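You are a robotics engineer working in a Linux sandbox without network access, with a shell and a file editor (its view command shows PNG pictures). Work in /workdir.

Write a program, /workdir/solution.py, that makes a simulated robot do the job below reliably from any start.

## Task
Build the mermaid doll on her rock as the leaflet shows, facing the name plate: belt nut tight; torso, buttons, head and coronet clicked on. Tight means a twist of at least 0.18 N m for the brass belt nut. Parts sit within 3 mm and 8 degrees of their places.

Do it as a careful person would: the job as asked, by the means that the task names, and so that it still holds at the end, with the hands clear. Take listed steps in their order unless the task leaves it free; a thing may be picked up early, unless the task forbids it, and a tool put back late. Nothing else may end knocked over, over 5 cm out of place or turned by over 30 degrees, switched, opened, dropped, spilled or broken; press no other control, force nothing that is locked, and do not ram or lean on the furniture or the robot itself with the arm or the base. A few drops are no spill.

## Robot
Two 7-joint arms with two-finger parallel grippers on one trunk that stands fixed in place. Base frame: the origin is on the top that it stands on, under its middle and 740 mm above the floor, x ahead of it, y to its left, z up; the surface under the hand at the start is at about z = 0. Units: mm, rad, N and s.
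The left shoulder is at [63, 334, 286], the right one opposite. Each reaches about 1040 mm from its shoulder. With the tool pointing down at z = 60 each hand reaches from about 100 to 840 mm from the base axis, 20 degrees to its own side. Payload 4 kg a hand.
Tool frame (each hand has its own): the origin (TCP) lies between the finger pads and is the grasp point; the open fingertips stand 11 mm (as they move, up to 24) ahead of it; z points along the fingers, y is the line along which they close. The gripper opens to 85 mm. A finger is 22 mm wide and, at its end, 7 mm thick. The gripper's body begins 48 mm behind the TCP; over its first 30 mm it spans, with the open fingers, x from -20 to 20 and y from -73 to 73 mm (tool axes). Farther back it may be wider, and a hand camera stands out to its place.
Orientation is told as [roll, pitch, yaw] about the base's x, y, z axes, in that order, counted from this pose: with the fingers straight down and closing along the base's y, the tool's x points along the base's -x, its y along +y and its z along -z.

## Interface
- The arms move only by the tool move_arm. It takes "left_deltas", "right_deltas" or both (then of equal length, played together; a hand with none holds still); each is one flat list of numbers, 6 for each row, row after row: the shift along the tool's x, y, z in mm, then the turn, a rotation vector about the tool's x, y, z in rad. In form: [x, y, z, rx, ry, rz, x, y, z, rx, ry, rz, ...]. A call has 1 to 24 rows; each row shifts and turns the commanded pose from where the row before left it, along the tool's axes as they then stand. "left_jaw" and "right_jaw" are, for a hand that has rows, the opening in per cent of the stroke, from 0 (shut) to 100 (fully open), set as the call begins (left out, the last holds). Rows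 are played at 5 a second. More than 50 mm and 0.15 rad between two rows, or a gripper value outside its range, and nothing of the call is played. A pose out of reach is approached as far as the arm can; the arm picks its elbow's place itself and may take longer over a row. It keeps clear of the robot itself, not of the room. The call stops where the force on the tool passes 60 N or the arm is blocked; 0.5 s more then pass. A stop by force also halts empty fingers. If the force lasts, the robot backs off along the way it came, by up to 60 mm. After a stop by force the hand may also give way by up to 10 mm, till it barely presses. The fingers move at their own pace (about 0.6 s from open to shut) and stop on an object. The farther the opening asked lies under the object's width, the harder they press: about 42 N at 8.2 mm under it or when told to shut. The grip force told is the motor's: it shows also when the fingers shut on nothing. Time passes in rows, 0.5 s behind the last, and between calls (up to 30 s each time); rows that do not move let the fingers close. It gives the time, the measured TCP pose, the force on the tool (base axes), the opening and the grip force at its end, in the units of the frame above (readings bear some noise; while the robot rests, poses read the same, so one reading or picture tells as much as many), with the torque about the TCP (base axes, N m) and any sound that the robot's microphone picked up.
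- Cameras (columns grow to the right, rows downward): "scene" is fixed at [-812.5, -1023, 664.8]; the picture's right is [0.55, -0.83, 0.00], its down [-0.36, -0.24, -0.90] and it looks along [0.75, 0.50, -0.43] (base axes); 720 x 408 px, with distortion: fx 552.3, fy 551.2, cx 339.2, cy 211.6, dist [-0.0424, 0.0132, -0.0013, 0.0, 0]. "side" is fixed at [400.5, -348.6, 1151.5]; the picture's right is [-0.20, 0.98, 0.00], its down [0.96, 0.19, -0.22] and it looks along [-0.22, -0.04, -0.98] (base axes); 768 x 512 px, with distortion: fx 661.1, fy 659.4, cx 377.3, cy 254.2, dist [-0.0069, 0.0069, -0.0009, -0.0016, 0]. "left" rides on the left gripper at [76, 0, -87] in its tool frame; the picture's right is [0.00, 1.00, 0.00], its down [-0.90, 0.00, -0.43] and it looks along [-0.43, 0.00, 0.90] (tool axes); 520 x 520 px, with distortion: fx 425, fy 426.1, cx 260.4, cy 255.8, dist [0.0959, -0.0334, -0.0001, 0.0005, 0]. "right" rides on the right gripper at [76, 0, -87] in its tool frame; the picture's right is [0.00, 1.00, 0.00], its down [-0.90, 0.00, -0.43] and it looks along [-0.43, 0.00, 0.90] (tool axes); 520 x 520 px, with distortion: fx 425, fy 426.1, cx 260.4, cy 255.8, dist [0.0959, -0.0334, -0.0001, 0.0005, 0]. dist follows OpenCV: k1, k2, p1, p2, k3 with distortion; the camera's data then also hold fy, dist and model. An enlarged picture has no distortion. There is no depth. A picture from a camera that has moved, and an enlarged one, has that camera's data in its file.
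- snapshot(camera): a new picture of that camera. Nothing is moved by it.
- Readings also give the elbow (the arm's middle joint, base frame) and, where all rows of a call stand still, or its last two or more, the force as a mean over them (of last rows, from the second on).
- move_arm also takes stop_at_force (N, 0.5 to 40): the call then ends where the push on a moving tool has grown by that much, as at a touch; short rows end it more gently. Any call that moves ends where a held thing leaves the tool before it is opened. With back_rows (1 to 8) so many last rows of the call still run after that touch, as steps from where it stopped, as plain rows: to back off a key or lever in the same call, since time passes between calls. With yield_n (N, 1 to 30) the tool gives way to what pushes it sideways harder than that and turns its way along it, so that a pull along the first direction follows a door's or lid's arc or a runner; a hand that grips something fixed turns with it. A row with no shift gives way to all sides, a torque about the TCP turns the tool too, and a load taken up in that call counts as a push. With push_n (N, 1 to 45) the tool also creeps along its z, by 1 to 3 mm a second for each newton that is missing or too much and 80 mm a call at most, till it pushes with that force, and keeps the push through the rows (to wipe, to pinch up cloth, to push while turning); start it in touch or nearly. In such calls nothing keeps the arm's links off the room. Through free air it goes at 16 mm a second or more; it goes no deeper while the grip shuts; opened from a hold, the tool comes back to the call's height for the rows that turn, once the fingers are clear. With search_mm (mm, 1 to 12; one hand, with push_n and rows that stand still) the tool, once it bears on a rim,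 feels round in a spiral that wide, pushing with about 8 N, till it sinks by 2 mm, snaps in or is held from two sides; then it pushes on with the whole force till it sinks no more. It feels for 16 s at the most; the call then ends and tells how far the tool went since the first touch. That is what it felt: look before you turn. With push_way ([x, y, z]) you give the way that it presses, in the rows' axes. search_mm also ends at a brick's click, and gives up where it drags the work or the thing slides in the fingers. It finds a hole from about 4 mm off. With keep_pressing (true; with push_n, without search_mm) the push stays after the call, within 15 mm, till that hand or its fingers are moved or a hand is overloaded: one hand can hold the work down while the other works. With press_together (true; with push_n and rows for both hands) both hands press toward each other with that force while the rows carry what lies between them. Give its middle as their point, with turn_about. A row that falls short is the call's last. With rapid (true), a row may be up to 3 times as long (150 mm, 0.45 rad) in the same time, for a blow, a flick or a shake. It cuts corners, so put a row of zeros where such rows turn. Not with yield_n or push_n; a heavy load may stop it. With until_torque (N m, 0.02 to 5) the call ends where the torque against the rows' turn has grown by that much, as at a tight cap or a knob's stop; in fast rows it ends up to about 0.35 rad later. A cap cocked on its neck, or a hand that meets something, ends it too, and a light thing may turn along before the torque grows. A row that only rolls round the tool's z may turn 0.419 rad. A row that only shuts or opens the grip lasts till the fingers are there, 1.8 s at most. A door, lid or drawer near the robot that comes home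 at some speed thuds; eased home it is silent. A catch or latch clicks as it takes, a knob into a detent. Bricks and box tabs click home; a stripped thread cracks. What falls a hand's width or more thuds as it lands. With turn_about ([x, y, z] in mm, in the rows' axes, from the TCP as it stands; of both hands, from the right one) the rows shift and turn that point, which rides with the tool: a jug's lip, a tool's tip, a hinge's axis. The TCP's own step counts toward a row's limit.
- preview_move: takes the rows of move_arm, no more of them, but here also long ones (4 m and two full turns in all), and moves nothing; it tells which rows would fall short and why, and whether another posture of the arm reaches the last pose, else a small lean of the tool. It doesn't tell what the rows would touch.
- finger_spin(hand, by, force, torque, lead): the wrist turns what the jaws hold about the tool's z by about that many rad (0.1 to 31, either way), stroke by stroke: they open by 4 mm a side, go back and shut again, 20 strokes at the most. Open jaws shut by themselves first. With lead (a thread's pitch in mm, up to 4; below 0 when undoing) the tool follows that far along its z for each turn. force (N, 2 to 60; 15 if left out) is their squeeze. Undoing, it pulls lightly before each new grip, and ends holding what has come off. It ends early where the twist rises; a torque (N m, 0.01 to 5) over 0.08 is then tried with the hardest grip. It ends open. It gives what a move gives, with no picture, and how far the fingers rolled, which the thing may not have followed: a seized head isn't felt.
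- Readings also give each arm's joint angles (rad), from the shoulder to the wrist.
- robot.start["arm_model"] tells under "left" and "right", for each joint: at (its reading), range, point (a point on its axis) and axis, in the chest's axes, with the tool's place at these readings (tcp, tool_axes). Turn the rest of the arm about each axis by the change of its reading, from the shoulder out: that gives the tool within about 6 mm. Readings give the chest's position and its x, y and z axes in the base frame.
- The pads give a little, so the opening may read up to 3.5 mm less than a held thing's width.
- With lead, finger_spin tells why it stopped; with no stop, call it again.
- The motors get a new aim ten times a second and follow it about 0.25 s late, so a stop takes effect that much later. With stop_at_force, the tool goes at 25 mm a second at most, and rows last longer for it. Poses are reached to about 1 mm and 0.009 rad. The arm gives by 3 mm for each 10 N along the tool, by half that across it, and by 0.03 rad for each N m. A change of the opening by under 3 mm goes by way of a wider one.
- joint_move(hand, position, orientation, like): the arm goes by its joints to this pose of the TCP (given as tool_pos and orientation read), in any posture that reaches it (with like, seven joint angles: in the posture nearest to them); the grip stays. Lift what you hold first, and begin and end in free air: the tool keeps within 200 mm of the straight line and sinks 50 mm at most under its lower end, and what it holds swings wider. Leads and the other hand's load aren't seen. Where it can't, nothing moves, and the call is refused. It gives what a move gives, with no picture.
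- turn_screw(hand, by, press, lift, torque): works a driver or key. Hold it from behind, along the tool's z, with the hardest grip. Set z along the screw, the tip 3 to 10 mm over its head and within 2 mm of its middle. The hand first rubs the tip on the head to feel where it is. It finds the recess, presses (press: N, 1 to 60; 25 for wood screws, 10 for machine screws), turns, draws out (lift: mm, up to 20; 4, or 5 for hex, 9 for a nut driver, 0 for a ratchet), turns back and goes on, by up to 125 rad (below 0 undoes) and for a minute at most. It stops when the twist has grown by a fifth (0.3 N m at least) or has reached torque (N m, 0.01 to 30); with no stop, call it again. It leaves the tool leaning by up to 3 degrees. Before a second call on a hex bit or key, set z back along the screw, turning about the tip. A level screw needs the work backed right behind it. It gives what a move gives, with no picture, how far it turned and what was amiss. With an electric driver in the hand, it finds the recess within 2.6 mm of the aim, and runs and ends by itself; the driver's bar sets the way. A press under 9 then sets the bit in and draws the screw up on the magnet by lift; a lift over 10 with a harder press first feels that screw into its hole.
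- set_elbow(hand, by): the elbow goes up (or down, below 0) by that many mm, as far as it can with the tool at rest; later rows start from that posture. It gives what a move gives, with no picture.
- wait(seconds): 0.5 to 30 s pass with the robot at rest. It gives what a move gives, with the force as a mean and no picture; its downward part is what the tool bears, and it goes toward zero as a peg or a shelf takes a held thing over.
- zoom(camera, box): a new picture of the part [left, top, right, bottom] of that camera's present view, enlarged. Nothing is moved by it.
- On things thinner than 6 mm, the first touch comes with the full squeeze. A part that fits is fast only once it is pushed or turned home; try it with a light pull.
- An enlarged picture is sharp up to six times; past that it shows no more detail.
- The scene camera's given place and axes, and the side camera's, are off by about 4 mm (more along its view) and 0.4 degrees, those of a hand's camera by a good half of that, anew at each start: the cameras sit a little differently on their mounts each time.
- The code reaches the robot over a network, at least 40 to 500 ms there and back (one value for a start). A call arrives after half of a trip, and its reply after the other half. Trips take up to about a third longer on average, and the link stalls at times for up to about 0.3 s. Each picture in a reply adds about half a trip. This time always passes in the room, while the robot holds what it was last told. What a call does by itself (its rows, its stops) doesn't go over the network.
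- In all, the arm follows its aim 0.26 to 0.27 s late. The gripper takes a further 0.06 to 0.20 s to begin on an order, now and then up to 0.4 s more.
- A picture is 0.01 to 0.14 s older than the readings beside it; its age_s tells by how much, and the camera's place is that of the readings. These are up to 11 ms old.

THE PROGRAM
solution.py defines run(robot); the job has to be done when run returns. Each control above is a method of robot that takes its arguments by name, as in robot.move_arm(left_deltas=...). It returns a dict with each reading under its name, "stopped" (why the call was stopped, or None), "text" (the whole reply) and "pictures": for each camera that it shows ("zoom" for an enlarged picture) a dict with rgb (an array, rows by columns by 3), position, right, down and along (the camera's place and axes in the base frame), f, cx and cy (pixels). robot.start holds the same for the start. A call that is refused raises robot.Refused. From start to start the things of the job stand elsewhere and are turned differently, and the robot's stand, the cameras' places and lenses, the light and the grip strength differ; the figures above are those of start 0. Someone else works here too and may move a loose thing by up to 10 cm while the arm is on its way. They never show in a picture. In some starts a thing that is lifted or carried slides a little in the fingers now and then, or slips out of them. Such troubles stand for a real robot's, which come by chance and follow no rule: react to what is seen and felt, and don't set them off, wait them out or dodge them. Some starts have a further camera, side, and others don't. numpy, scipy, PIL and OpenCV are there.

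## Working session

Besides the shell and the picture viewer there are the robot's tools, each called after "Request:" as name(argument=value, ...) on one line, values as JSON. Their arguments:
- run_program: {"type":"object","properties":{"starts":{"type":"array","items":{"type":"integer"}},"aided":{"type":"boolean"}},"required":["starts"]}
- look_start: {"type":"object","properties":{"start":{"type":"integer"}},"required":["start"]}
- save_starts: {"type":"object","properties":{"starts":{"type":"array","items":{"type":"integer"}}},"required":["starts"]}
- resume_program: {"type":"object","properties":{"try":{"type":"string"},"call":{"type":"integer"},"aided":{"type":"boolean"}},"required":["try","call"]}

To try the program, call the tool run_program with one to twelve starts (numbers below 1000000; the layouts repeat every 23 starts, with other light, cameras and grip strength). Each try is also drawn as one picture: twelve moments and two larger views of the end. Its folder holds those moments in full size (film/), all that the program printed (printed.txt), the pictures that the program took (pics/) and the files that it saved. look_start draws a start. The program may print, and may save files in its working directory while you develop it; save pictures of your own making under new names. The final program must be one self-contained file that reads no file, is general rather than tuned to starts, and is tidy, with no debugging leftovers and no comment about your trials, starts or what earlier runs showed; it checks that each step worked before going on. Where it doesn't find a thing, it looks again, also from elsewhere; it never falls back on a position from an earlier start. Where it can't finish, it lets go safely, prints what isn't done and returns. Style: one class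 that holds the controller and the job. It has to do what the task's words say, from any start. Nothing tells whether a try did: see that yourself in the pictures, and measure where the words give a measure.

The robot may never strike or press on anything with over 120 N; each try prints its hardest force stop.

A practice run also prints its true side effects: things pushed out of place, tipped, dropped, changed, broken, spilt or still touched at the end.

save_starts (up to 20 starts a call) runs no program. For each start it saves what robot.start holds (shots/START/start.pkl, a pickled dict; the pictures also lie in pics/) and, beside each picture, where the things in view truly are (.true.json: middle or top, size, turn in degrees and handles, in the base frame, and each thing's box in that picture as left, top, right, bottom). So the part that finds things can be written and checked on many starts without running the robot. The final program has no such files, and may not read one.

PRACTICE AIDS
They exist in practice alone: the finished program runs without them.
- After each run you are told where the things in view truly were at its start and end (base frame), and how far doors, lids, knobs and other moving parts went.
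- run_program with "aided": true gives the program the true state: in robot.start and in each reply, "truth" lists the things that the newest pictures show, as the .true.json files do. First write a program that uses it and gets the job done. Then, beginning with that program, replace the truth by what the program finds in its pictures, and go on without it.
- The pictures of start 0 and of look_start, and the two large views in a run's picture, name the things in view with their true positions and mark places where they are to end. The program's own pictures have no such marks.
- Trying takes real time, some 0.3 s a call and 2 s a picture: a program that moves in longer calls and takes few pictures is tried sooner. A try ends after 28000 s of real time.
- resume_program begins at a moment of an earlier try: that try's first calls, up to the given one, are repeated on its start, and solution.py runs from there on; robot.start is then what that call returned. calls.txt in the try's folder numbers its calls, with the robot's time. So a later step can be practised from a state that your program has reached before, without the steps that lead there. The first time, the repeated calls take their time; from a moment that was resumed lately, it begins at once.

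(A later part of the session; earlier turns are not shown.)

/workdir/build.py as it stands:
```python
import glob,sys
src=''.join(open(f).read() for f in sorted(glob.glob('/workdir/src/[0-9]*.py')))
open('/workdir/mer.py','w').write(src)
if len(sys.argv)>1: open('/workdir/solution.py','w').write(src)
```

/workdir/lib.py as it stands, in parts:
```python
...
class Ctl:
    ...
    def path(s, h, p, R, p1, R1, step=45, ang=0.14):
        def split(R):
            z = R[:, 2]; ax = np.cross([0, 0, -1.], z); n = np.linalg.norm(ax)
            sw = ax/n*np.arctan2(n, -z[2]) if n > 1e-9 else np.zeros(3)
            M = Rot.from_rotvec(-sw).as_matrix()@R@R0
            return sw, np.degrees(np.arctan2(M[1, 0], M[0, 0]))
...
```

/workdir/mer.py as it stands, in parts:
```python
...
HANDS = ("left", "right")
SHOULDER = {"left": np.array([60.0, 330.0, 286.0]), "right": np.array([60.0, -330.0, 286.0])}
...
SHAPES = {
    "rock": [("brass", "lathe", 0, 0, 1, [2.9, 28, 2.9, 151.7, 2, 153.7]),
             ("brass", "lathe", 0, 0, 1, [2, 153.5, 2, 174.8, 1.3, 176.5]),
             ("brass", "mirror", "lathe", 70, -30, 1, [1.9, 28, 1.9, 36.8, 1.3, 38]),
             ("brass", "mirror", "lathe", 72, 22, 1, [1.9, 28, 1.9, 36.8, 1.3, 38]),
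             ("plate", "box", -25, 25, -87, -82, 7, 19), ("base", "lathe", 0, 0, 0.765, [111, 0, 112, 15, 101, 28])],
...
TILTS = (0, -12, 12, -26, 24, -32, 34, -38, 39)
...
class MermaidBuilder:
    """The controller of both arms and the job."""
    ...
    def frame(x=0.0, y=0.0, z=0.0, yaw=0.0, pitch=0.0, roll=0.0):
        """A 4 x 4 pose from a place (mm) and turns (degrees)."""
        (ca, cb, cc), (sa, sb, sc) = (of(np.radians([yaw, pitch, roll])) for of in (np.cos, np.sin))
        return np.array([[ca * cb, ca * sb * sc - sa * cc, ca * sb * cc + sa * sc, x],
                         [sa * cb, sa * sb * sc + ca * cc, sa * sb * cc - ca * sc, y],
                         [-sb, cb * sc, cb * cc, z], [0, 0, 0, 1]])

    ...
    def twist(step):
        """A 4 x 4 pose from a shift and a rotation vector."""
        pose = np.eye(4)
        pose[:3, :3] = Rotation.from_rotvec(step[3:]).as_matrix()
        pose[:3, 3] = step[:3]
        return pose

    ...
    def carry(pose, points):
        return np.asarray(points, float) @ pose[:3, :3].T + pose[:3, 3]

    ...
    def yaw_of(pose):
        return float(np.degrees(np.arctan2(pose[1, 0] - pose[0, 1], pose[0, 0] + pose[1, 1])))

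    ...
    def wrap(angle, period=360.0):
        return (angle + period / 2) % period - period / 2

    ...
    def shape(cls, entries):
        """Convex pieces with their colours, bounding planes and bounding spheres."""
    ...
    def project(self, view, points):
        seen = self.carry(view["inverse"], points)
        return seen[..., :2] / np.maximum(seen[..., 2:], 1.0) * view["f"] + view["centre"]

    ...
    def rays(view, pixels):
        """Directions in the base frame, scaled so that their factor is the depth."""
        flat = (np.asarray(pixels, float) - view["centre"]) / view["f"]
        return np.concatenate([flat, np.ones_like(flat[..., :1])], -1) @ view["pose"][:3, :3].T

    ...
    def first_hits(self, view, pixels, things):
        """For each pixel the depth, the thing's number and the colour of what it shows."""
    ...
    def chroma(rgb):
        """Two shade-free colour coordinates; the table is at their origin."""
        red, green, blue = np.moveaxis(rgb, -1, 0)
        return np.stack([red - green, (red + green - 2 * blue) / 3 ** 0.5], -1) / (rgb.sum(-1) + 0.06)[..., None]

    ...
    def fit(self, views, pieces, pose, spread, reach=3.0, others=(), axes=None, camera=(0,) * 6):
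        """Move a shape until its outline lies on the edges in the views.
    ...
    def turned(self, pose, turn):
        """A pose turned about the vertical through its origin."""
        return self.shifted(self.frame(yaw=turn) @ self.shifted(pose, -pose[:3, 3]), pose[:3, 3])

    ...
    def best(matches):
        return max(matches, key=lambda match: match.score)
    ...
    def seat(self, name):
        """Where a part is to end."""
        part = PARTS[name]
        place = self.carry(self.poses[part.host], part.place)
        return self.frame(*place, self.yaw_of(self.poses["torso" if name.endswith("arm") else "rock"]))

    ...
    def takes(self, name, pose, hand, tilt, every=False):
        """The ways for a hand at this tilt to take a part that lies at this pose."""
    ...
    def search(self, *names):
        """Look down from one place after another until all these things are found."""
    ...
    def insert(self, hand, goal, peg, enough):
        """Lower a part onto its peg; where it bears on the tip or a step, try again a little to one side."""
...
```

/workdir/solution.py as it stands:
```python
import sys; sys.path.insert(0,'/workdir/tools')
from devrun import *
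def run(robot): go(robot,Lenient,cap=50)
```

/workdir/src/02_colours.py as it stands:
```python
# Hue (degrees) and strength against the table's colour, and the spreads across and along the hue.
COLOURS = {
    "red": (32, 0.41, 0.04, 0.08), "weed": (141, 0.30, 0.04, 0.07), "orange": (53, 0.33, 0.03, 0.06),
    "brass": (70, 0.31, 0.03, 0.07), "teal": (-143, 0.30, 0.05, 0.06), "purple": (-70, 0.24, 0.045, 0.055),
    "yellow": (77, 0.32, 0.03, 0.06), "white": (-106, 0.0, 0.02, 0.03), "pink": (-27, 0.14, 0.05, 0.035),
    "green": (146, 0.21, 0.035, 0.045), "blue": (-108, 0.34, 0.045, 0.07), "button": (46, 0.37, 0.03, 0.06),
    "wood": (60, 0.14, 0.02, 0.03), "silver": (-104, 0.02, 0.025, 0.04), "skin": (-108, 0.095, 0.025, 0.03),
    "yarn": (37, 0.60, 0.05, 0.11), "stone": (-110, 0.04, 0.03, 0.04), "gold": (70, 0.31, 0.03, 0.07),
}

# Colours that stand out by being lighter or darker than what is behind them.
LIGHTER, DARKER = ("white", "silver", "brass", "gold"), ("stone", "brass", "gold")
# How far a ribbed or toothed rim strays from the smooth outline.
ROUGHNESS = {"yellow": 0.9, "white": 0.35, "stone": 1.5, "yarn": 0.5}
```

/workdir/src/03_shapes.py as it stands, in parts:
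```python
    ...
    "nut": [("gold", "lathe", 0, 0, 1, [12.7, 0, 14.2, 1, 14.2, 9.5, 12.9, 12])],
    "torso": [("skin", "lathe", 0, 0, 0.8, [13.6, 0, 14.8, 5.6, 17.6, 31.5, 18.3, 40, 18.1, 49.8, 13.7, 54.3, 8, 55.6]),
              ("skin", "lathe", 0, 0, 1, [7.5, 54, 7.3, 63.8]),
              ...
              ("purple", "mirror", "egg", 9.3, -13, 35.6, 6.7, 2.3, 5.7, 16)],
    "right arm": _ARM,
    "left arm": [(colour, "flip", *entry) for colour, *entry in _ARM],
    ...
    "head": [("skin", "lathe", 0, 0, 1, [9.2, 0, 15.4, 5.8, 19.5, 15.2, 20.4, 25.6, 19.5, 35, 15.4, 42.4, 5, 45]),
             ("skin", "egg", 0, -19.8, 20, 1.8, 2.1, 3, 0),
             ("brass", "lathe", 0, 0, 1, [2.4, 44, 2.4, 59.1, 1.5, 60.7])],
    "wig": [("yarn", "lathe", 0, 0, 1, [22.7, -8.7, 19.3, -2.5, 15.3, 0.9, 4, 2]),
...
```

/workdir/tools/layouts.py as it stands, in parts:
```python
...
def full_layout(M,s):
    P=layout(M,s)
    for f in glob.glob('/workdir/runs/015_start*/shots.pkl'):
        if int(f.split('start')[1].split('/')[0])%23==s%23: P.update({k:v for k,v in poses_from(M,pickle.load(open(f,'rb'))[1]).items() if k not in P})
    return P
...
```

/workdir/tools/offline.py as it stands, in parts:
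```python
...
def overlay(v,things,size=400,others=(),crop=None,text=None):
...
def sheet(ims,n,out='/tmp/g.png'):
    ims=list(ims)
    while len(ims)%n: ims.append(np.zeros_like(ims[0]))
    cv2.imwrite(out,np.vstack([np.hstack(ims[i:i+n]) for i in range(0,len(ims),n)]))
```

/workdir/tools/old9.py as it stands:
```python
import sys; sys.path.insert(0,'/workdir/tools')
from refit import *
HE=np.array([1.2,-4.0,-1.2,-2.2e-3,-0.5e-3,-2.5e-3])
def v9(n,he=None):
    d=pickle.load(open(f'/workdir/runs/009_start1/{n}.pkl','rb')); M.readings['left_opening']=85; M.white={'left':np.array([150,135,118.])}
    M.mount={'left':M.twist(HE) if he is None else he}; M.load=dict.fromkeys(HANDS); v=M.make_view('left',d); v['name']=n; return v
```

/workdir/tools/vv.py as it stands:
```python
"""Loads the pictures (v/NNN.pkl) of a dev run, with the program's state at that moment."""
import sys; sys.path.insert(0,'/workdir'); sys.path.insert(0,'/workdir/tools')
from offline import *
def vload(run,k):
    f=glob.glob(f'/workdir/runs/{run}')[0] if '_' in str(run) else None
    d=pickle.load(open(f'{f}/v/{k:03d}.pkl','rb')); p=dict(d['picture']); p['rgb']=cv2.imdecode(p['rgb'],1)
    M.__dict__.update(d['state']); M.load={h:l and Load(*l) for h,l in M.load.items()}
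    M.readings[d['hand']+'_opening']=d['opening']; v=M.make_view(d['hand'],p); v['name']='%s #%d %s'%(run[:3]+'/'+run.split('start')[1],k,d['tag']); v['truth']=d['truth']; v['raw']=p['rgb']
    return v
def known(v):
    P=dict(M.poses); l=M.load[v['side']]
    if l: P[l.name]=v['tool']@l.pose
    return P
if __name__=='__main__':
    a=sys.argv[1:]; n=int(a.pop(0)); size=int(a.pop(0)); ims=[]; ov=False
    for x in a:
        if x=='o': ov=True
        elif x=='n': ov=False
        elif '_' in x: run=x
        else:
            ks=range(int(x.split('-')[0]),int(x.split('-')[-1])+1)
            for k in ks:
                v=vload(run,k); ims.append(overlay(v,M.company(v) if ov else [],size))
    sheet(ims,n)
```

View /tmp/g.png

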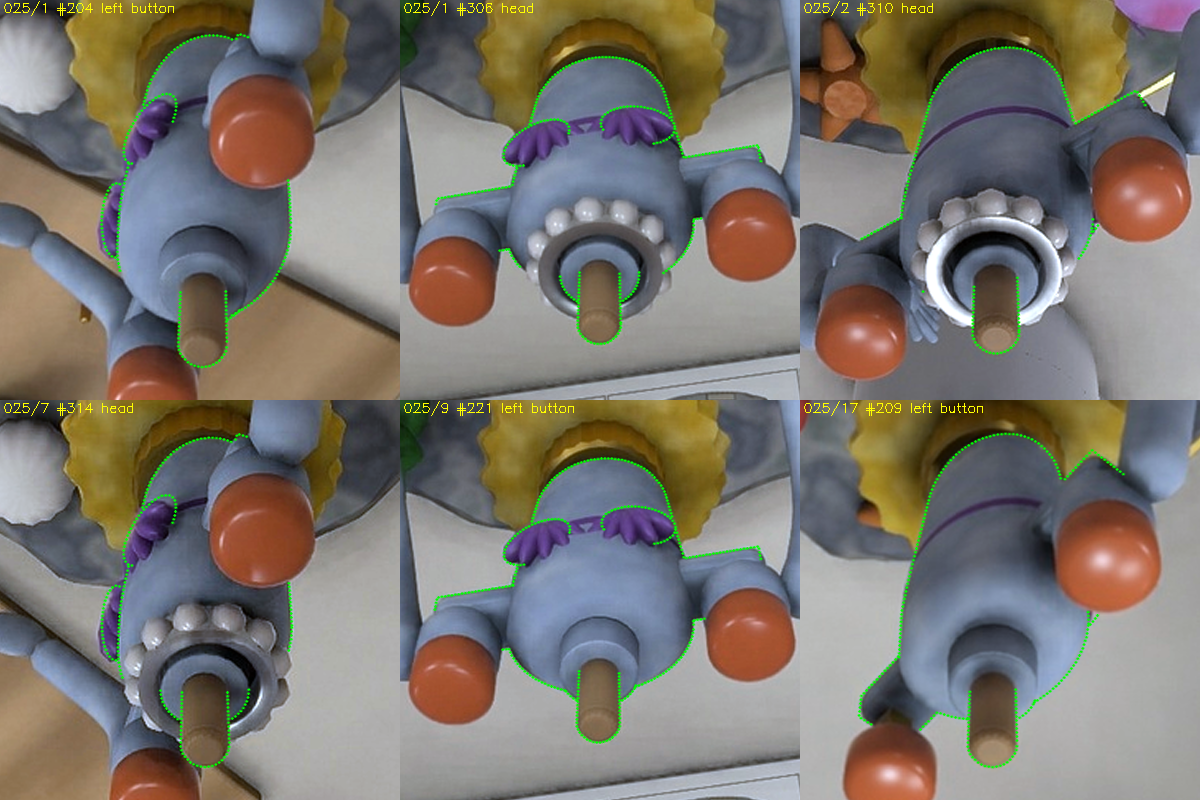

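```bash
cd /workdir && ls runs/009_start1/*.pkl | xargs -n1 basename | grep -i -E 'head|tray|wig|cor' | tr '\n' ' '; cat > /tmp/b.py <<'E'
import sys; sys.path.insert(0,'/workdir/tools')
from old9 import *
he=M.twist(np.array([0.5,-4,-3.1,-2.6e-3,1.4e-3,-4.4e-3]))
H=M.frame(242.1,-131.8,8,-111); ims=[]
for f in sorted(glob.glob('/workdir/runs/009_start1/*.pkl')):
    n=os.path.basename(f)[:-4]
    try: v=v9(n,he)
    except Exception as e: continue
    px=M.project(v,M.carry(H,M.clouds['head']))
    if (px>0).all() and (px<520).all() and np.ptp(px,axis=0).max()>120: ims.append(overlay(v,[(M.shapes['head'],H)],400,crop=((px.min(0)+px.max(0))/2,np.ptp(px,axis=0).max()*0.6)))
sheet(ims[:6],3)
E
python3 /tmp/b.py
```

```text
coral_0.pkl coral_1.pkl coral_2.pkl coral_3.pkl coral_4.pkl head_0.pkl head_1.pkl head_2.pkl head_3.pkl head_4.pkl tray_0.pkl tray_1.pkl tray_2.pkl tray_3.pkl tray_4.pkl wig_0.pkl wig_1.pkl wig_2.pkl wig_3.pkl wig_4.pkl 
```

View /tmp/g.png

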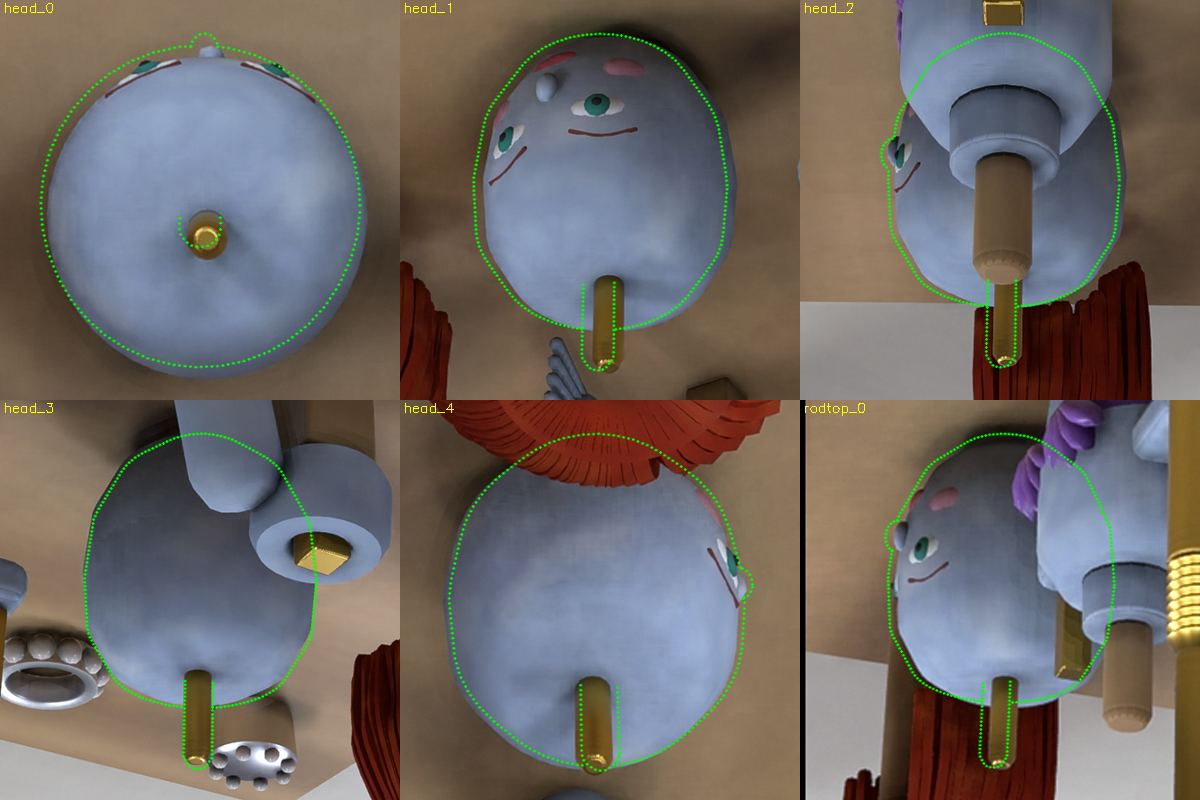

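```bash
cd /workdir && python3 - <<'E'
import re,glob,numpy as np
for f in sorted(glob.glob('runs/02[0-9]_start*/log.txt')):
    cur=None; out=[]
    for l in open(f):
        m=re.search(r'== (.*?) real',l)
        if m: cur=m[1]
        m=re.search(r'\[(\d+) (\d+)s\]  load #(\d+) (\S+)/(\S+) \[(.*?)\] w (\S+) to seat ?(.*)',l)
        if m and m[8].strip():
            e=np.array(m[6].split(),float)
            if float(m[5])>float(m[4])+0.07 and (np.abs(e[:3]).max()>1.5 or np.abs(e[3:]).max()>3): out.append(f'{cur[:8]}#{m[3]} {m[4]}/{m[5]} {e} h{m[8].strip("[] ").split()[-1]}')
        if 'left the tool' in l and 'Setback' not in l or 'slipped' in l or 'has moved' in l or 'not where' in l: out.append(cur+': '+l.strip()[:90])
    print(f[5:16],*out,sep='\n   ')
E
```

```text
020_start5/Traceback (most recent call last):
  File "<stdin>", line 11, in <module>
TypeError: unsupported operand type(s) for +: 'NoneType' and 'str'
```

```bash
cd /workdir && cat > tools/slips.py <<'E'
import re,glob,sys,numpy as np
for f in sorted(glob.glob('runs/%s_start*/log.txt'%sys.argv[1])):
    cur='survey'; out=[]
    for l in open(f):
        m=re.search(r'== (.*?) real',l)
        if m: cur=m[1]
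        m=re.search(r'\[(\d+) (\d+)s\]  load #(\d+) (\S+)/(\S+) \[(.*?)\] w (\S+) to seat ?(.*)',l)
        if m and m[8].strip():
            e=np.array(m[6].split(),float)
            if float(m[5])>float(m[4])+0.07 and (np.abs(e[:3]).max()>1.5 or np.abs(e[3:]).max()>3): out.append(f'{cur[:8]}#{m[3]} {m[4]}/{m[5]} {e} h{m[8].strip().strip("[] ").split()[-1]}')
        if 'left the tool' in l and 'Setback' not in l or 'slipped' in l or 'has moved' in l or 'not where' in l: out.append(cur+': '+l.strip()[:90])
    print(f[5:16],*out[:6],sep='\n   ')
E
python3 tools/slips.py '02[1-5]'
```

```text
021_start5/
   survey: [204 340s]    ['run'] move_arm stopped in row 3 (right hand): the held thing left the tool
   survey#40 0.32/0.54 [-0.2 -1.   1.2 -0.  -5.8 -1.8] h-26.4
022_start1/
022_start2/
   starfish#44 0.68/0.80 [ 1.1 -0.1 -1.6 -1.4 -0.7 -1.8] h50.3
   coral#66 0.29/0.75 [-4.7 -0.3  1.  -2.2 -5.   7.7] h96.5
   purple t#91 0.66/0.74 [ 1.4 -0.1 -1.9  0.3  2.7 -0. ] h150.4
   green ta#129 0.27/0.75 [ 0.4 -0.  -5.4 -0.1  1.7 -0. ] h121.3
022_start22
   starfish: [100 256s] Setback: the starfish has moved.
   purple tail section: [223 543s] Setback: the purple tail section is not where it was.
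   purple t#91 0.16/0.72 [-0.4 -0.3 -4.3  0.2  0.2 -0. ] h170.5
022_start5/
023_start1/
024_start1/
   torso: [381 1021s]    ['push_down'] move_arm stopped in row 4 (left hand): the held thing left th
   torso: [401 1066s]    ['push_down'] move_arm stopped in row 4 (left hand): the held thing left th
   torso: [412 1090s]    ['push_down'] move_arm stopped in row 3 (left hand): the held thing left th
   torso: [423 1114s]    ['push_down'] move_arm stopped in row 4 (left hand): the held thing left th
   torso: [434 1138s]    ['push_down'] move_arm stopped in row 3 (left hand): the held thing left th
   torso: [445 1162s]    ['push_down'] move_arm stopped in row 3 (left hand): the held thing left th
025_start1/
   blue tail section: [230 567s] Setback: the blue tail section is not where it was
   green ta#118 0.12/0.85 [ 0.6 -0.  -7.2  0.1  2.   0. ] h142.3
025_start17
   purple t#97 0.59/0.84 [ 1.1  0.2 -1.8 -0.2  3.2  0. ] h142.4
   nut: [370 765s]    ['swing'] joint_move stopped (left hand): the held thing left the tool {'hea
   wig#320 0.60/0.80 [ 3.5  0.  -1.8  0.1 -7.9 -1.8] h88.9
025_start2/
   purple t#89 0.52/0.76 [ 0.6 -0.1 -2.7  0.1  0.8 -0. ] h166.8
   blue tai#99 0.67/0.80 [ 0.  -0.7 -1.6  1.3  1.  -0. ] h145.1
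025_start4/
   frill: [329 708s]    ['take'] move_arm stopped in row 3 (left hand): the held thing left the tool
   right ar#165 0.33/0.70 [-0.4  0.2 -2.7 -1.1 -1.5  9.2] h31.5
   right bu#265 0.05/0.55 [-0.7 -0.  -2.6  0.  -0.8 -0. ] h41.2
025_start7/
   starfish: [94 221s]    ['put'] move_arm stopped in row 4 (right hand): the held thing left the tool 
   fin: [197 440s] Setback: the fin is not where it was
025_start9/
   starfish: [86 225s] Setback: the starfish has moved
```

```bash
cd /workdir && ./lg 025_start17 '== nut' 28 | cut -c1-150; echo; ./lg 025_start4 '== frill' 24 | cut -c1-150; echo; ./lc 025_start7 '== fin' '== purple'; ./lc 025_start1 '== fin' '== teal' | cut -c1-110
```

```text
[359 742s] == nut real 1217 cpu 77
[359 742s] grasp nut left cost 4 tilt -0 w 28
[361 747s] examine #144 l nut 0.70 [416.9 423.8 0 ] 0 d [ 0.3 0 0 0 0 0 ]
[363 752s] examine #145 l nut 0.81 [417. 423.9 0 ] -0 d [ 0.1 0.1 0 0 0 0 ]
[365 755s] jaws 0: w 27.4 grip 31 dz 0.2 [ 0.2 0.7 -0.2]
[366 755s] load #146 0.82/0.83 [ 0.2 -0.2 0 0 0.2 0 ] w 27.4 to seat 
[370 765s] ['swing'] joint_move stopped: the held thing left the tool {'heard': 'thud'} F [ 0.4 -0.2 0.1] w 0.1 z 289.2
[370 765s] Setback: a move was stopped: stopped: the held thing left the tool; the commanded pose is now the measured one
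[371 766s] jaws 9: w 9.9 grip 0 dz -0.8 [ 0.3 0.3 -0.5]
[371 766s] == nut real 1254 cpu 78
[371 766s] search ('nut',)
[374 769s] examine #148 l nut 0.61 [401.4 236.1 0 ] 0 d [-0.4 0.6 0 0 0 0 ]
[374 769s] grasp nut left cost 4 tilt -0 w 28
[376 773s] examine #149 l nut 0.71 [401.5 236.4 0 ] -0 d [ 0.2 0.3 0 0 0 0 ]
[378 776s] examine #150 l nut 0.82 [401.4 236.4 0 ] -0 d [-0.1 0 0 0 0 0 ]
[380 780s] jaws 0: w 27.6 grip 31 dz 0.0 [0.6 0 0.4]
[381 780s] load #151 0.84/0.85 [ 0.2 -0.2 0 0.1 0 0 ] w 27.6 to seat 
[385 788s] doll #152 0.65 [-0.1 0 0 0 0 0 ]
[386 788s] peg #153 [65.3 70.2] [-0.1 0.1 0 0 0 0 ]
[387 788s] load #154 0.83/0.83 [0 0 0 0 0 0] w 27.6 to seat [-0.6 -0.6 69.8]
[389 793s] load #155 0.80/0.79 [0 0 0 0 0 0] w 27.6 to seat [ 1.2 -1.2 43.5]
[391 796s] load #156 0.75/0.76 [ 0 0 0 0 0 0] w 27.6 to seat [ 0 0.5 34.4]
[392 802s] ['lower'] row 22: FORCE F [-0.7 -1.4 -0.4] w 27.6 z 178.9
[392 802s] lower left 5.9 of 31 F [-0.7 -1.4 -0.4]
[393 803s] jaws 36: w 36.0 grip 0 dz -0.1 [ 0 0.1 -0.4]
[396 806s] doll #157 0.67 [-0.2 -0.1 0 0 0 0 ]
[397 806s] INSPECT #158 nut 0.64 height 5.2 lean 0.1 turn 0.0 xy [-0.1 0.2]
[397 806s] poke left tilt -0

[320 690s] == frill real 1079 cpu 82
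[320 690s] grasp frill left cost 4 tilt -0 w 56
[322 695s] examine #122 l frill 0.74 [508.3 345.1 0 ] 0 d [-0.5 -0.5 0 0 0 0 ]
[324 699s] examine #123 l frill 0.73 [508.3 345.3 0 ] 0 d [0 0.2 0 0 0 0 ]
[326 704s] jaws 0: w 55.1 grip 30 dz 1.2 [-1.1 -0.7 2.4]
[327 704s] load #124 0.70/0.72 [ 0.8 -0.1 0 0.1 -0.5 0 ] w 55.1 to seat 
[329 708s] ['take'] row 3: the held thing left the tool F [ 0.9 -0.8 0.6] w 0.0 z 93.7
[329 708s] Setback: a move was stopped: stopped in row 3: the held thing left the tool; the commanded pose is now the measured one
[330 709s] jaws 9: w 9.8 grip 0 dz -0.1 [0.6 0.2 0.1]
[331 713s] == frill real 1109 cpu 82
[331 713s] search ('frill',)
[334 715s] examine #126 l frill 0.77 [509.2 343.6 0 ] 0 d [-0.8 -0.7 0 0 0 0 ]
[334 715s] grasp frill left cost 4 tilt -0 w 56
[336 719s] examine #127 l frill 0.74 [509. 343.9 0 ] 0 d [-0.2 0.3 0 0 0 0 ]
[338 722s] examine #128 l frill 0.75 [508.9 344. 0 ] 0 d [-0.1 0.1 0 0 0 0 ]
[340 727s] jaws 0: w 55.5 grip 30 dz 0.7 [ 0.6 -0.6 0 ]
[341 727s] load #129 0.72/0.73 [ 0.4 -0.1 -0.1 -0.1 -0.8 0 ] w 55.5 to seat 
[345 733s] doll #130 0.72 [ 0 0.3 0 0 0 0 ]
[346 733s] peg #131 [71.9 57.7] [ 0 0 0 0 0 0]
[347 733s] load #132 0.75/0.77 [ 0.1 0 0 0 -0.1 0 ] w 55.5 to seat [ 2.4 1.8 121.3]
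[349 740s] load #133 0.77/0.78 [ 0 0 0 0 -0.1 0 ] w 55.5 to seat [-1. -0.4 54.3]
[351 743s] load #134 0.77/0.79 [ 0 0 0 0 -0.1 0 ] w 55.5 to seat [ 0.2 -0.2 43.6]
[353 750s] lower left -0.3 of 41 F [-0.3 0.4 2.6]
[354 752s] jaws 64: w 63.5 grip 0 dz -0.4 [0.1 0.6 0 ]

[190 421s] == fin real 627 cpu 50
[190 421s] grasp fin right cost 35 tilt -26 w 26
[195 436s] examine #74 r fin 0.58 [236.5 244.9 0 ] -96 d [ 0.2 -0.7 0 0 0 0 ]
[197 440s] examine #75 r fin 0.01 [237. 246.4 0 ] -96 d [-1.6 0.3 0 0 0 -0.1]
[197 440s] Setback: the fin is not where it was
[199 445s] == fin real 657 cpu 52
[199 445s] search ('fin',)
[206 466s] examine #77 l fin 0.66 [289.7 273.6 0 ] -99 d [ 1.4 -0.2 0 0 0 -2.7]
[206 466s] grasp fin right cost 28 tilt -26 w 26
[212 493s] examine #78 r fin 0.58 [289.1 273.4 0 ] -99 d [ 0.3 -0.6 0 0 0 0 ]
[214 496s] examine #79 r fin 0.61 [289.4 273.5 0 ] -99 d [-0.1 0.3 0 0 0 0 ]
[229 524s] lower -0.7
[234 530s] INSPECT #87 fin 0.14 height 16.4 lean 6.0 turn 3.6 xy [ 0.8 -0.1]
[234 530s] PUSH_DOWN fin
[234 530s] poke right tilt 34
[234 530s] Setback: there is no free way for the right hand
[235 540s] == fin real 801 cpu 70
[238 541s] INSPECT #89 fin 0.14 height 16.4 lean 6.0 turn 3.7 xy [ 0.9 -0.2]
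[238 541s] PUSH_DOWN fin
[238 541s] poke right tilt 34
[243 571s] ['push_down'] row 17: FORCE F [-0.3 -0.1 0.8] w 13.7 z 66.1
[248 577s] INSPECT #91 fin 0.76 height -0.4 lean 0.0 turn 2.8 xy [ 0.6 0 ]
[157 377s] == fin real 551 cpu 42
[157 377s] grasp fin right cost 27 tilt -26 w 26
[163 402s] examine #65 r fin 0.52 [195.5 240 0 ] -126 d [ 0.5 0.8 0 0 0 0.3]
[165 406s] examine #66 r fin 0.54 [195.5 239.8 0 ] -126 d [ 0.1 0.1 0 0 0 0 ]
[179 435s] lower 107.4 -1.7
[188 454s] INSPECT #75 fin 0.69 height 14.4 lean 5.7 turn 0.4 xy [ 0.2 -0.1]
[188 454s] PUSH_DOWN fin
[188 454s] poke right tilt 34
[196 481s] INSPECT #77 fin 0.69 height 1.1 lean 0.0 turn 0.1 xy [ 0.6 -0.5]
[196 481s] == purple tail section real 714 cpu 55
[196 481s] grasp purple tail section right cost 15 tilt -26 w 33
[200 493s] examine #78 r purple tail section 0.88 [182.5 427.7 0 ] 0 d [-1. -1.7 0 0 0 0 ]
[202 497s] examine #79 r purple tail section 0.85 [182.7 428. 0 ] 0 d [ 0.2 0.3 0 0 0 0 ]
[217 532s] lower 0.3
[222 539s] INSPECT #87 purple tail section 0.78 height 0.3 lean 0.0 turn 0.0 xy [0.9 0.2]
[222 539s] == blue tail section real 810 cpu 60
[222 539s] grasp blue tail section left cost 8 tilt -0 w 42
[228 562s] examine #88 l blue tail section 0.87 [452.8 265.2 0 ] -0 d [ 0.4 0.3 0 0 0 0 ]
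[230 567s] examine #89 l blue tail section 0.00 [452.5 265.2 0 ] -0 d [-0.3 0 0 0 0 0 ]
[230 567s] Setback: the blue tail section is not where it was
[232 573s] == blue tail section real 840 cpu 61
[232 573s] search ('blue tail section',)
[235 575s] examine #91 l blue tail section 0.92 [437.6 207.8 0 ] 0 d [-0.7 -0.3 0 0 0 0 ]
[235 575s] grasp blue tail section left cost 5 tilt -0 w 42
[237 581s] examine #92 l blue tail section 0.89 [437.7 208.2 0 ] 0 d [0.1 0.4 0 0 0 0 ]
[239 585s] examine #93 l blue tail section 0.86 [437.8 208.3 0 ] 0 d [0.1 0.1 0 0 0 0 ]
[254 617s] lower -1.6
[259 622s] INSPECT #101 blue tail section 0.85 height 0.4 lean 0.0 turn 0.0 xy [0.2 0.1]
```

```bash
cd /workdir
cat > /tmp/c.py <<'E'
import sys; sys.path.insert(0,'/workdir/tools')
from layouts import *
np.set_printoptions(precision=0,suppress=True)
M=MermaidBuilder(Fake)
for s in range(23):
    P=full_layout(M,s); p=P['starfish'][:2,3]; d={h:np.linalg.norm(p-SHOULDER[h][:2]) for h in HANDS}
    if min(d.values())>135: continue
    M.poses=P; M.room=P['rock']; M.poses['urchin']=M.seat('urchin')
    near=sorted((round(np.linalg.norm(P[n][:2,3]-p)),n[:6]) for n in P if n!='starfish')[:2]
    row=[]
    for t in TILTS:
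        for h in HANDS:
            c=sorted(M.takes('starfish',P['starfish'],h,t,True),key=lambda c:c.cost)
            if c: row.append('%s%d/%.0f(%d)'%(h[0],t,c[0].cost,len(c)))
    print(s,p,'%.0f %.0f'%tuple(d.values()),near,*row)
E
python3 /tmp/c.py; python3 tools/vv.py 3 400 025_start9 o 35-37
```

```text
6 [159. 347.] 101 684 [(125, 'fin'), (140, 'seawee')] l34/35(2) l39/32(1)
9 [152. 363.] 97 699 [(95, 'purple'), (123, 'fin')] l34/23(2) l39/24(2)
10 [167. 399.] 127 737 [(117, 'seawee'), (158, 'coral')] r-26/30(1) r-32/23(1) l34/20(1) r34/26(1) r-38/22(1) l39/21(2) r39/25(1)
16 [178. 384.] 129 723 [(101, 'seawee'), (132, 'fin')] r-26/18(1) r24/22(1) r-32/20(1) l34/27(1) r34/24(1) r-38/22(1) l39/26(3) r39/25(1)
17 [176. 330.] 116 670 [(108, 'seawee'), (147, 'coral')] r12/14(2) r24/18(1) r-32/20(1) l34/22(1) r34/21(2) r-38/19(2) l39/22(2) r39/23(2)
18 [154. 369.] 101 705 [(102, 'purple'), (148, 'fin')] l34/23(3) l39/23(2)
```

View /tmp/g.png

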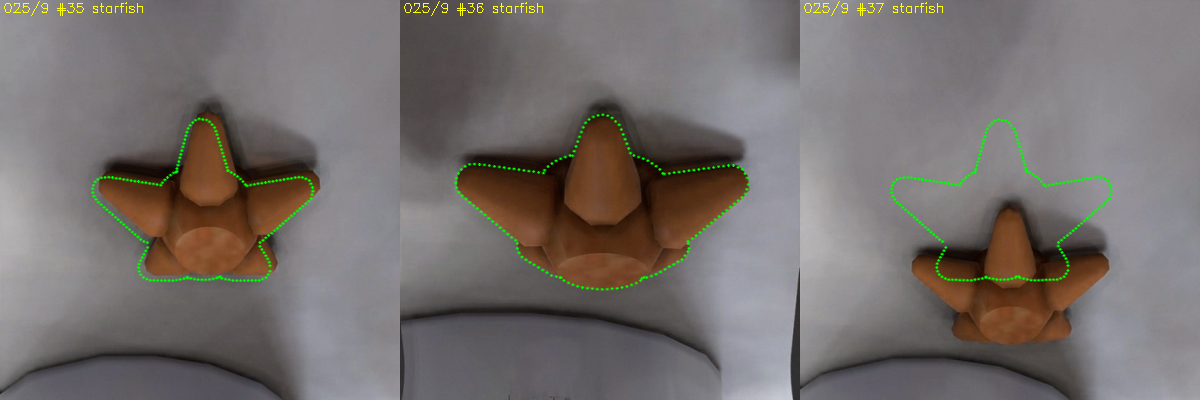

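```bash
cd /workdir && cat > /tmp/b.py <<'E'
import sys; sys.path.insert(0,'/workdir/tools')
from old9 import *
import mer
np.set_printoptions(precision=2,suppress=True,linewidth=200)
he=M.twist(np.array([0.5,-4,-3.1,-2.6e-3,1.4e-3,-4.4e-3]))
H=M.frame(242.1,-131.8,8,-111)
base=SHAPES['head']
def surf(v,T,px):
    d,n,c=M.first_hits(v,np.array(px,float),[(M.shape(base[:1]),T)]); p=v['pose'][:3,3]+M.rays(v,px)*d[:,None]; return M.carry(np.linalg.inv(T),p)
for n in ('head_1','head_0','rodtop_0'):
    v=v9(n,he); T=M.fit([v],M.shape([base[0],base[2]]),H,(3,3,0,0,0,0),4).pose
    ys,xs=np.mgrid[0:520,0:520]; px=np.c_[xs.ravel(),ys.ravel()]; 
    with np.errstate(all='ignore'): P=surf(v,T,px)
    ch=M.chroma(cv2.GaussianBlur(v['rgb'],(0,0),0.7)).reshape(-1,2); hue=np.degrees(np.arctan2(ch[:,1],ch[:,0])); st=np.hypot(*ch.T); ok=np.isfinite(P).all(1)&(P[:,1]<-8)&(P[:,2]>6)&(P[:,2]<38)
    for nm,m in dict(iris=(np.abs(M.wrap(hue+165))<25)&(st>.18),brow=(np.abs(hue-15)<30)&(st>.12)&(P[:,2]>27),cheek=(np.abs(hue+10)<35)&(st>.07)&(P[:,2]<22)&(np.abs(P[:,0])>6),mouth=(np.abs(hue-15)<30)&(st>.15)&(P[:,2]<18)&(np.abs(P[:,0])<6)).items():
        for sg in (1,-1):
            q=m&ok&(P[:,0]*sg>0)
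            if q.sum()>12: print(n,nm,q.sum(),np.percentile(P[q],3,axis=0).round(1),np.percentile(P[q],97,axis=0).round(1),'hue %.0f st %.2f/%.2f'%(np.median(hue[q]),np.median(st[q]),np.percentile(st[q],85)))
E
python3 /tmp/b.py
```

```text
head_1 iris 178 [  7.1 -19.   23.9] [  9.9 -17.7  27.5] hue -153 st 0.25/0.27
head_1 iris 294 [ -9.5 -19.3  24.4] [ -6.6 -18.   27.7] hue -154 st 0.25/0.27
head_1 brow 50 [  4.2 -19.4  30.1] [ 13.  -15.   31.5] hue 26 st 0.15/0.20
head_1 brow 141 [-12.7 -19.5  30.3] [ -4.  -15.3  31.9] hue 29 st 0.17/0.22
head_1 cheek 141 [  9.2 -17.3  15.3] [ 13.6 -14.   18.4] hue 10 st 0.12/0.12
head_1 cheek 533 [-13.5 -17.6  15.7] [ -8.8 -14.2  18.8] hue 15 st 0.13/0.15
head_1 mouth 183 [  0.1 -18.4   8.6] [  4.4 -16.2  12.9] hue 26 st 0.30/0.33
head_1 mouth 151 [ -3.3 -18.4   9.4] [ -0.1 -16.9  13. ] hue 26 st 0.32/0.35
rodtop_0 iris 47 [ -8.8 -19.2  24.2] [ -6.7 -18.3  27.2] hue -154 st 0.22/0.24
rodtop_0 cheek 165 [-13.3 -17.5  15.1] [ -9.  -14.3  18.5] hue 13 st 0.12/0.14
```

```bash
cd /workdir && python3 - <<'E'
import re
p='src/03_shapes.py'; s=open(p).read()
a=s.index('    "torso": ['); b=s.index('    "right arm"')
s=s[:a]+'''    "torso": [("skin", "lathe", 0, 0, 0.8, [13.6, 0, 14.5, 3, 17.6, 32, 18.2, 40, 18, 50, 13.7, 54.3, 8, 55.6]),
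              ("skin", "lathe", 0, 0, 1, [7.5, 54, 7.2, 63.9]),
              ("skin", "mirror", "box", 15, 32.2, -5.2, 5.2, 36.7, 43.5),
              ("brass", "mirror", "box", 25.7, 30.4, -2.4, 2.4, 43, 60.8),
              ("wood", "lathe", 0, 0, 1, [3.8, 62, 3.8, 78.4, 3.2, 79.6]),
              ("purple", "mirror", "egg", 10, -13.2, 35.7, 7, 2.5, 5.5, 16)],
'''+s[b:]
s=s.replace('''             ("skin", "egg", 0, -19.8, 20, 1.8, 2.1, 3, 0),
''','''             ("skin", "egg", 0, -19.8, 20, 1.8, 2.1, 3, 0), ("lips", "egg", 0, -17.4, 11.3, 4.3, 0.9, 2, 0),
             ("iris", "mirror", "egg", 8.3, -18.8, 25.9, 1.8, 0.5, 2, 24),
             ("rouge", "mirror", "egg", 11.2, -16.2, 17, 3.1, 0.5, 1.8, 35),
''')
open(p,'w').write(s)
p='src/02_colours.py'; s=open(p).read()
s=s.replace('''"gold": (70, 0.31, 0.03, 0.07),
''','''"gold": (70, 0.31, 0.03, 0.07),
    "iris": (-154, 0.23, 0.05, 0.08), "lips": (26, 0.28, 0.05, 0.11), "rouge": (12, 0.11, 0.04, 0.04),
''')
open(p,'w').write(s)
E
python3 build.py; cat > /tmp/b.py <<'E'
import sys; sys.path.insert(0,'/workdir/tools')
from old9 import *
he=M.twist(np.array([0.5,-4,-3.1,-2.6e-3,1.4e-3,-4.4e-3]))
H=M.frame(242.1,-131.8,8,-111); ims=[]
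for n in ('head_0','head_1','head_2','head_3','head_4','rodtop_0'):
    v=v9(n,he); R=[M.fit([v],M.shapes['head'],M.turned(H,t),(3,3,0,0,0,8),4) for t in (-28,-14,-7,0,7,14,28)]
    print(n,*['%.0f(%.2f)'%(M.yaw_of(m.pose),m.score) for m in R]); T=M.best(R).pose
    px=M.project(v,M.carry(T,M.clouds['head'])); ims.append(overlay(v,[(M.shapes['head'],T)],320,crop=((px.min(0)+px.max(0))/2,np.ptp(px,axis=0).max()*0.6)))
sheet([ims[i] for i in (0,1,4,5)],4)
E
python3 /tmp/b.py
```

```text
head_0 -137(0.74) -127(0.74) -111(0.82) -111(0.82) -111(0.82) -94(0.73) -85(0.73)
head_1 -138(0.54) -122(0.58) -111(0.68) -111(0.68) -111(0.68) -95(0.60) -87(0.58)
head_2 -143(0.48) -112(0.56) -112(0.57) -111(0.57) -111(0.57) -103(0.54) -83(0.53)
head_3 -137(0.58) -122(0.59) -118(0.59) -112(0.59) -103(0.59) -95(0.59) -83(0.59)
head_4 -145(0.65) -125(0.64) -117(0.65) -111(0.69) -111(0.68) -100(0.62) -78(0.60)
rodtop_0 -137(0.40) -112(0.49) -111(0.49) -111(0.50) -111(0.50) -91(0.43) -78(0.45)
```

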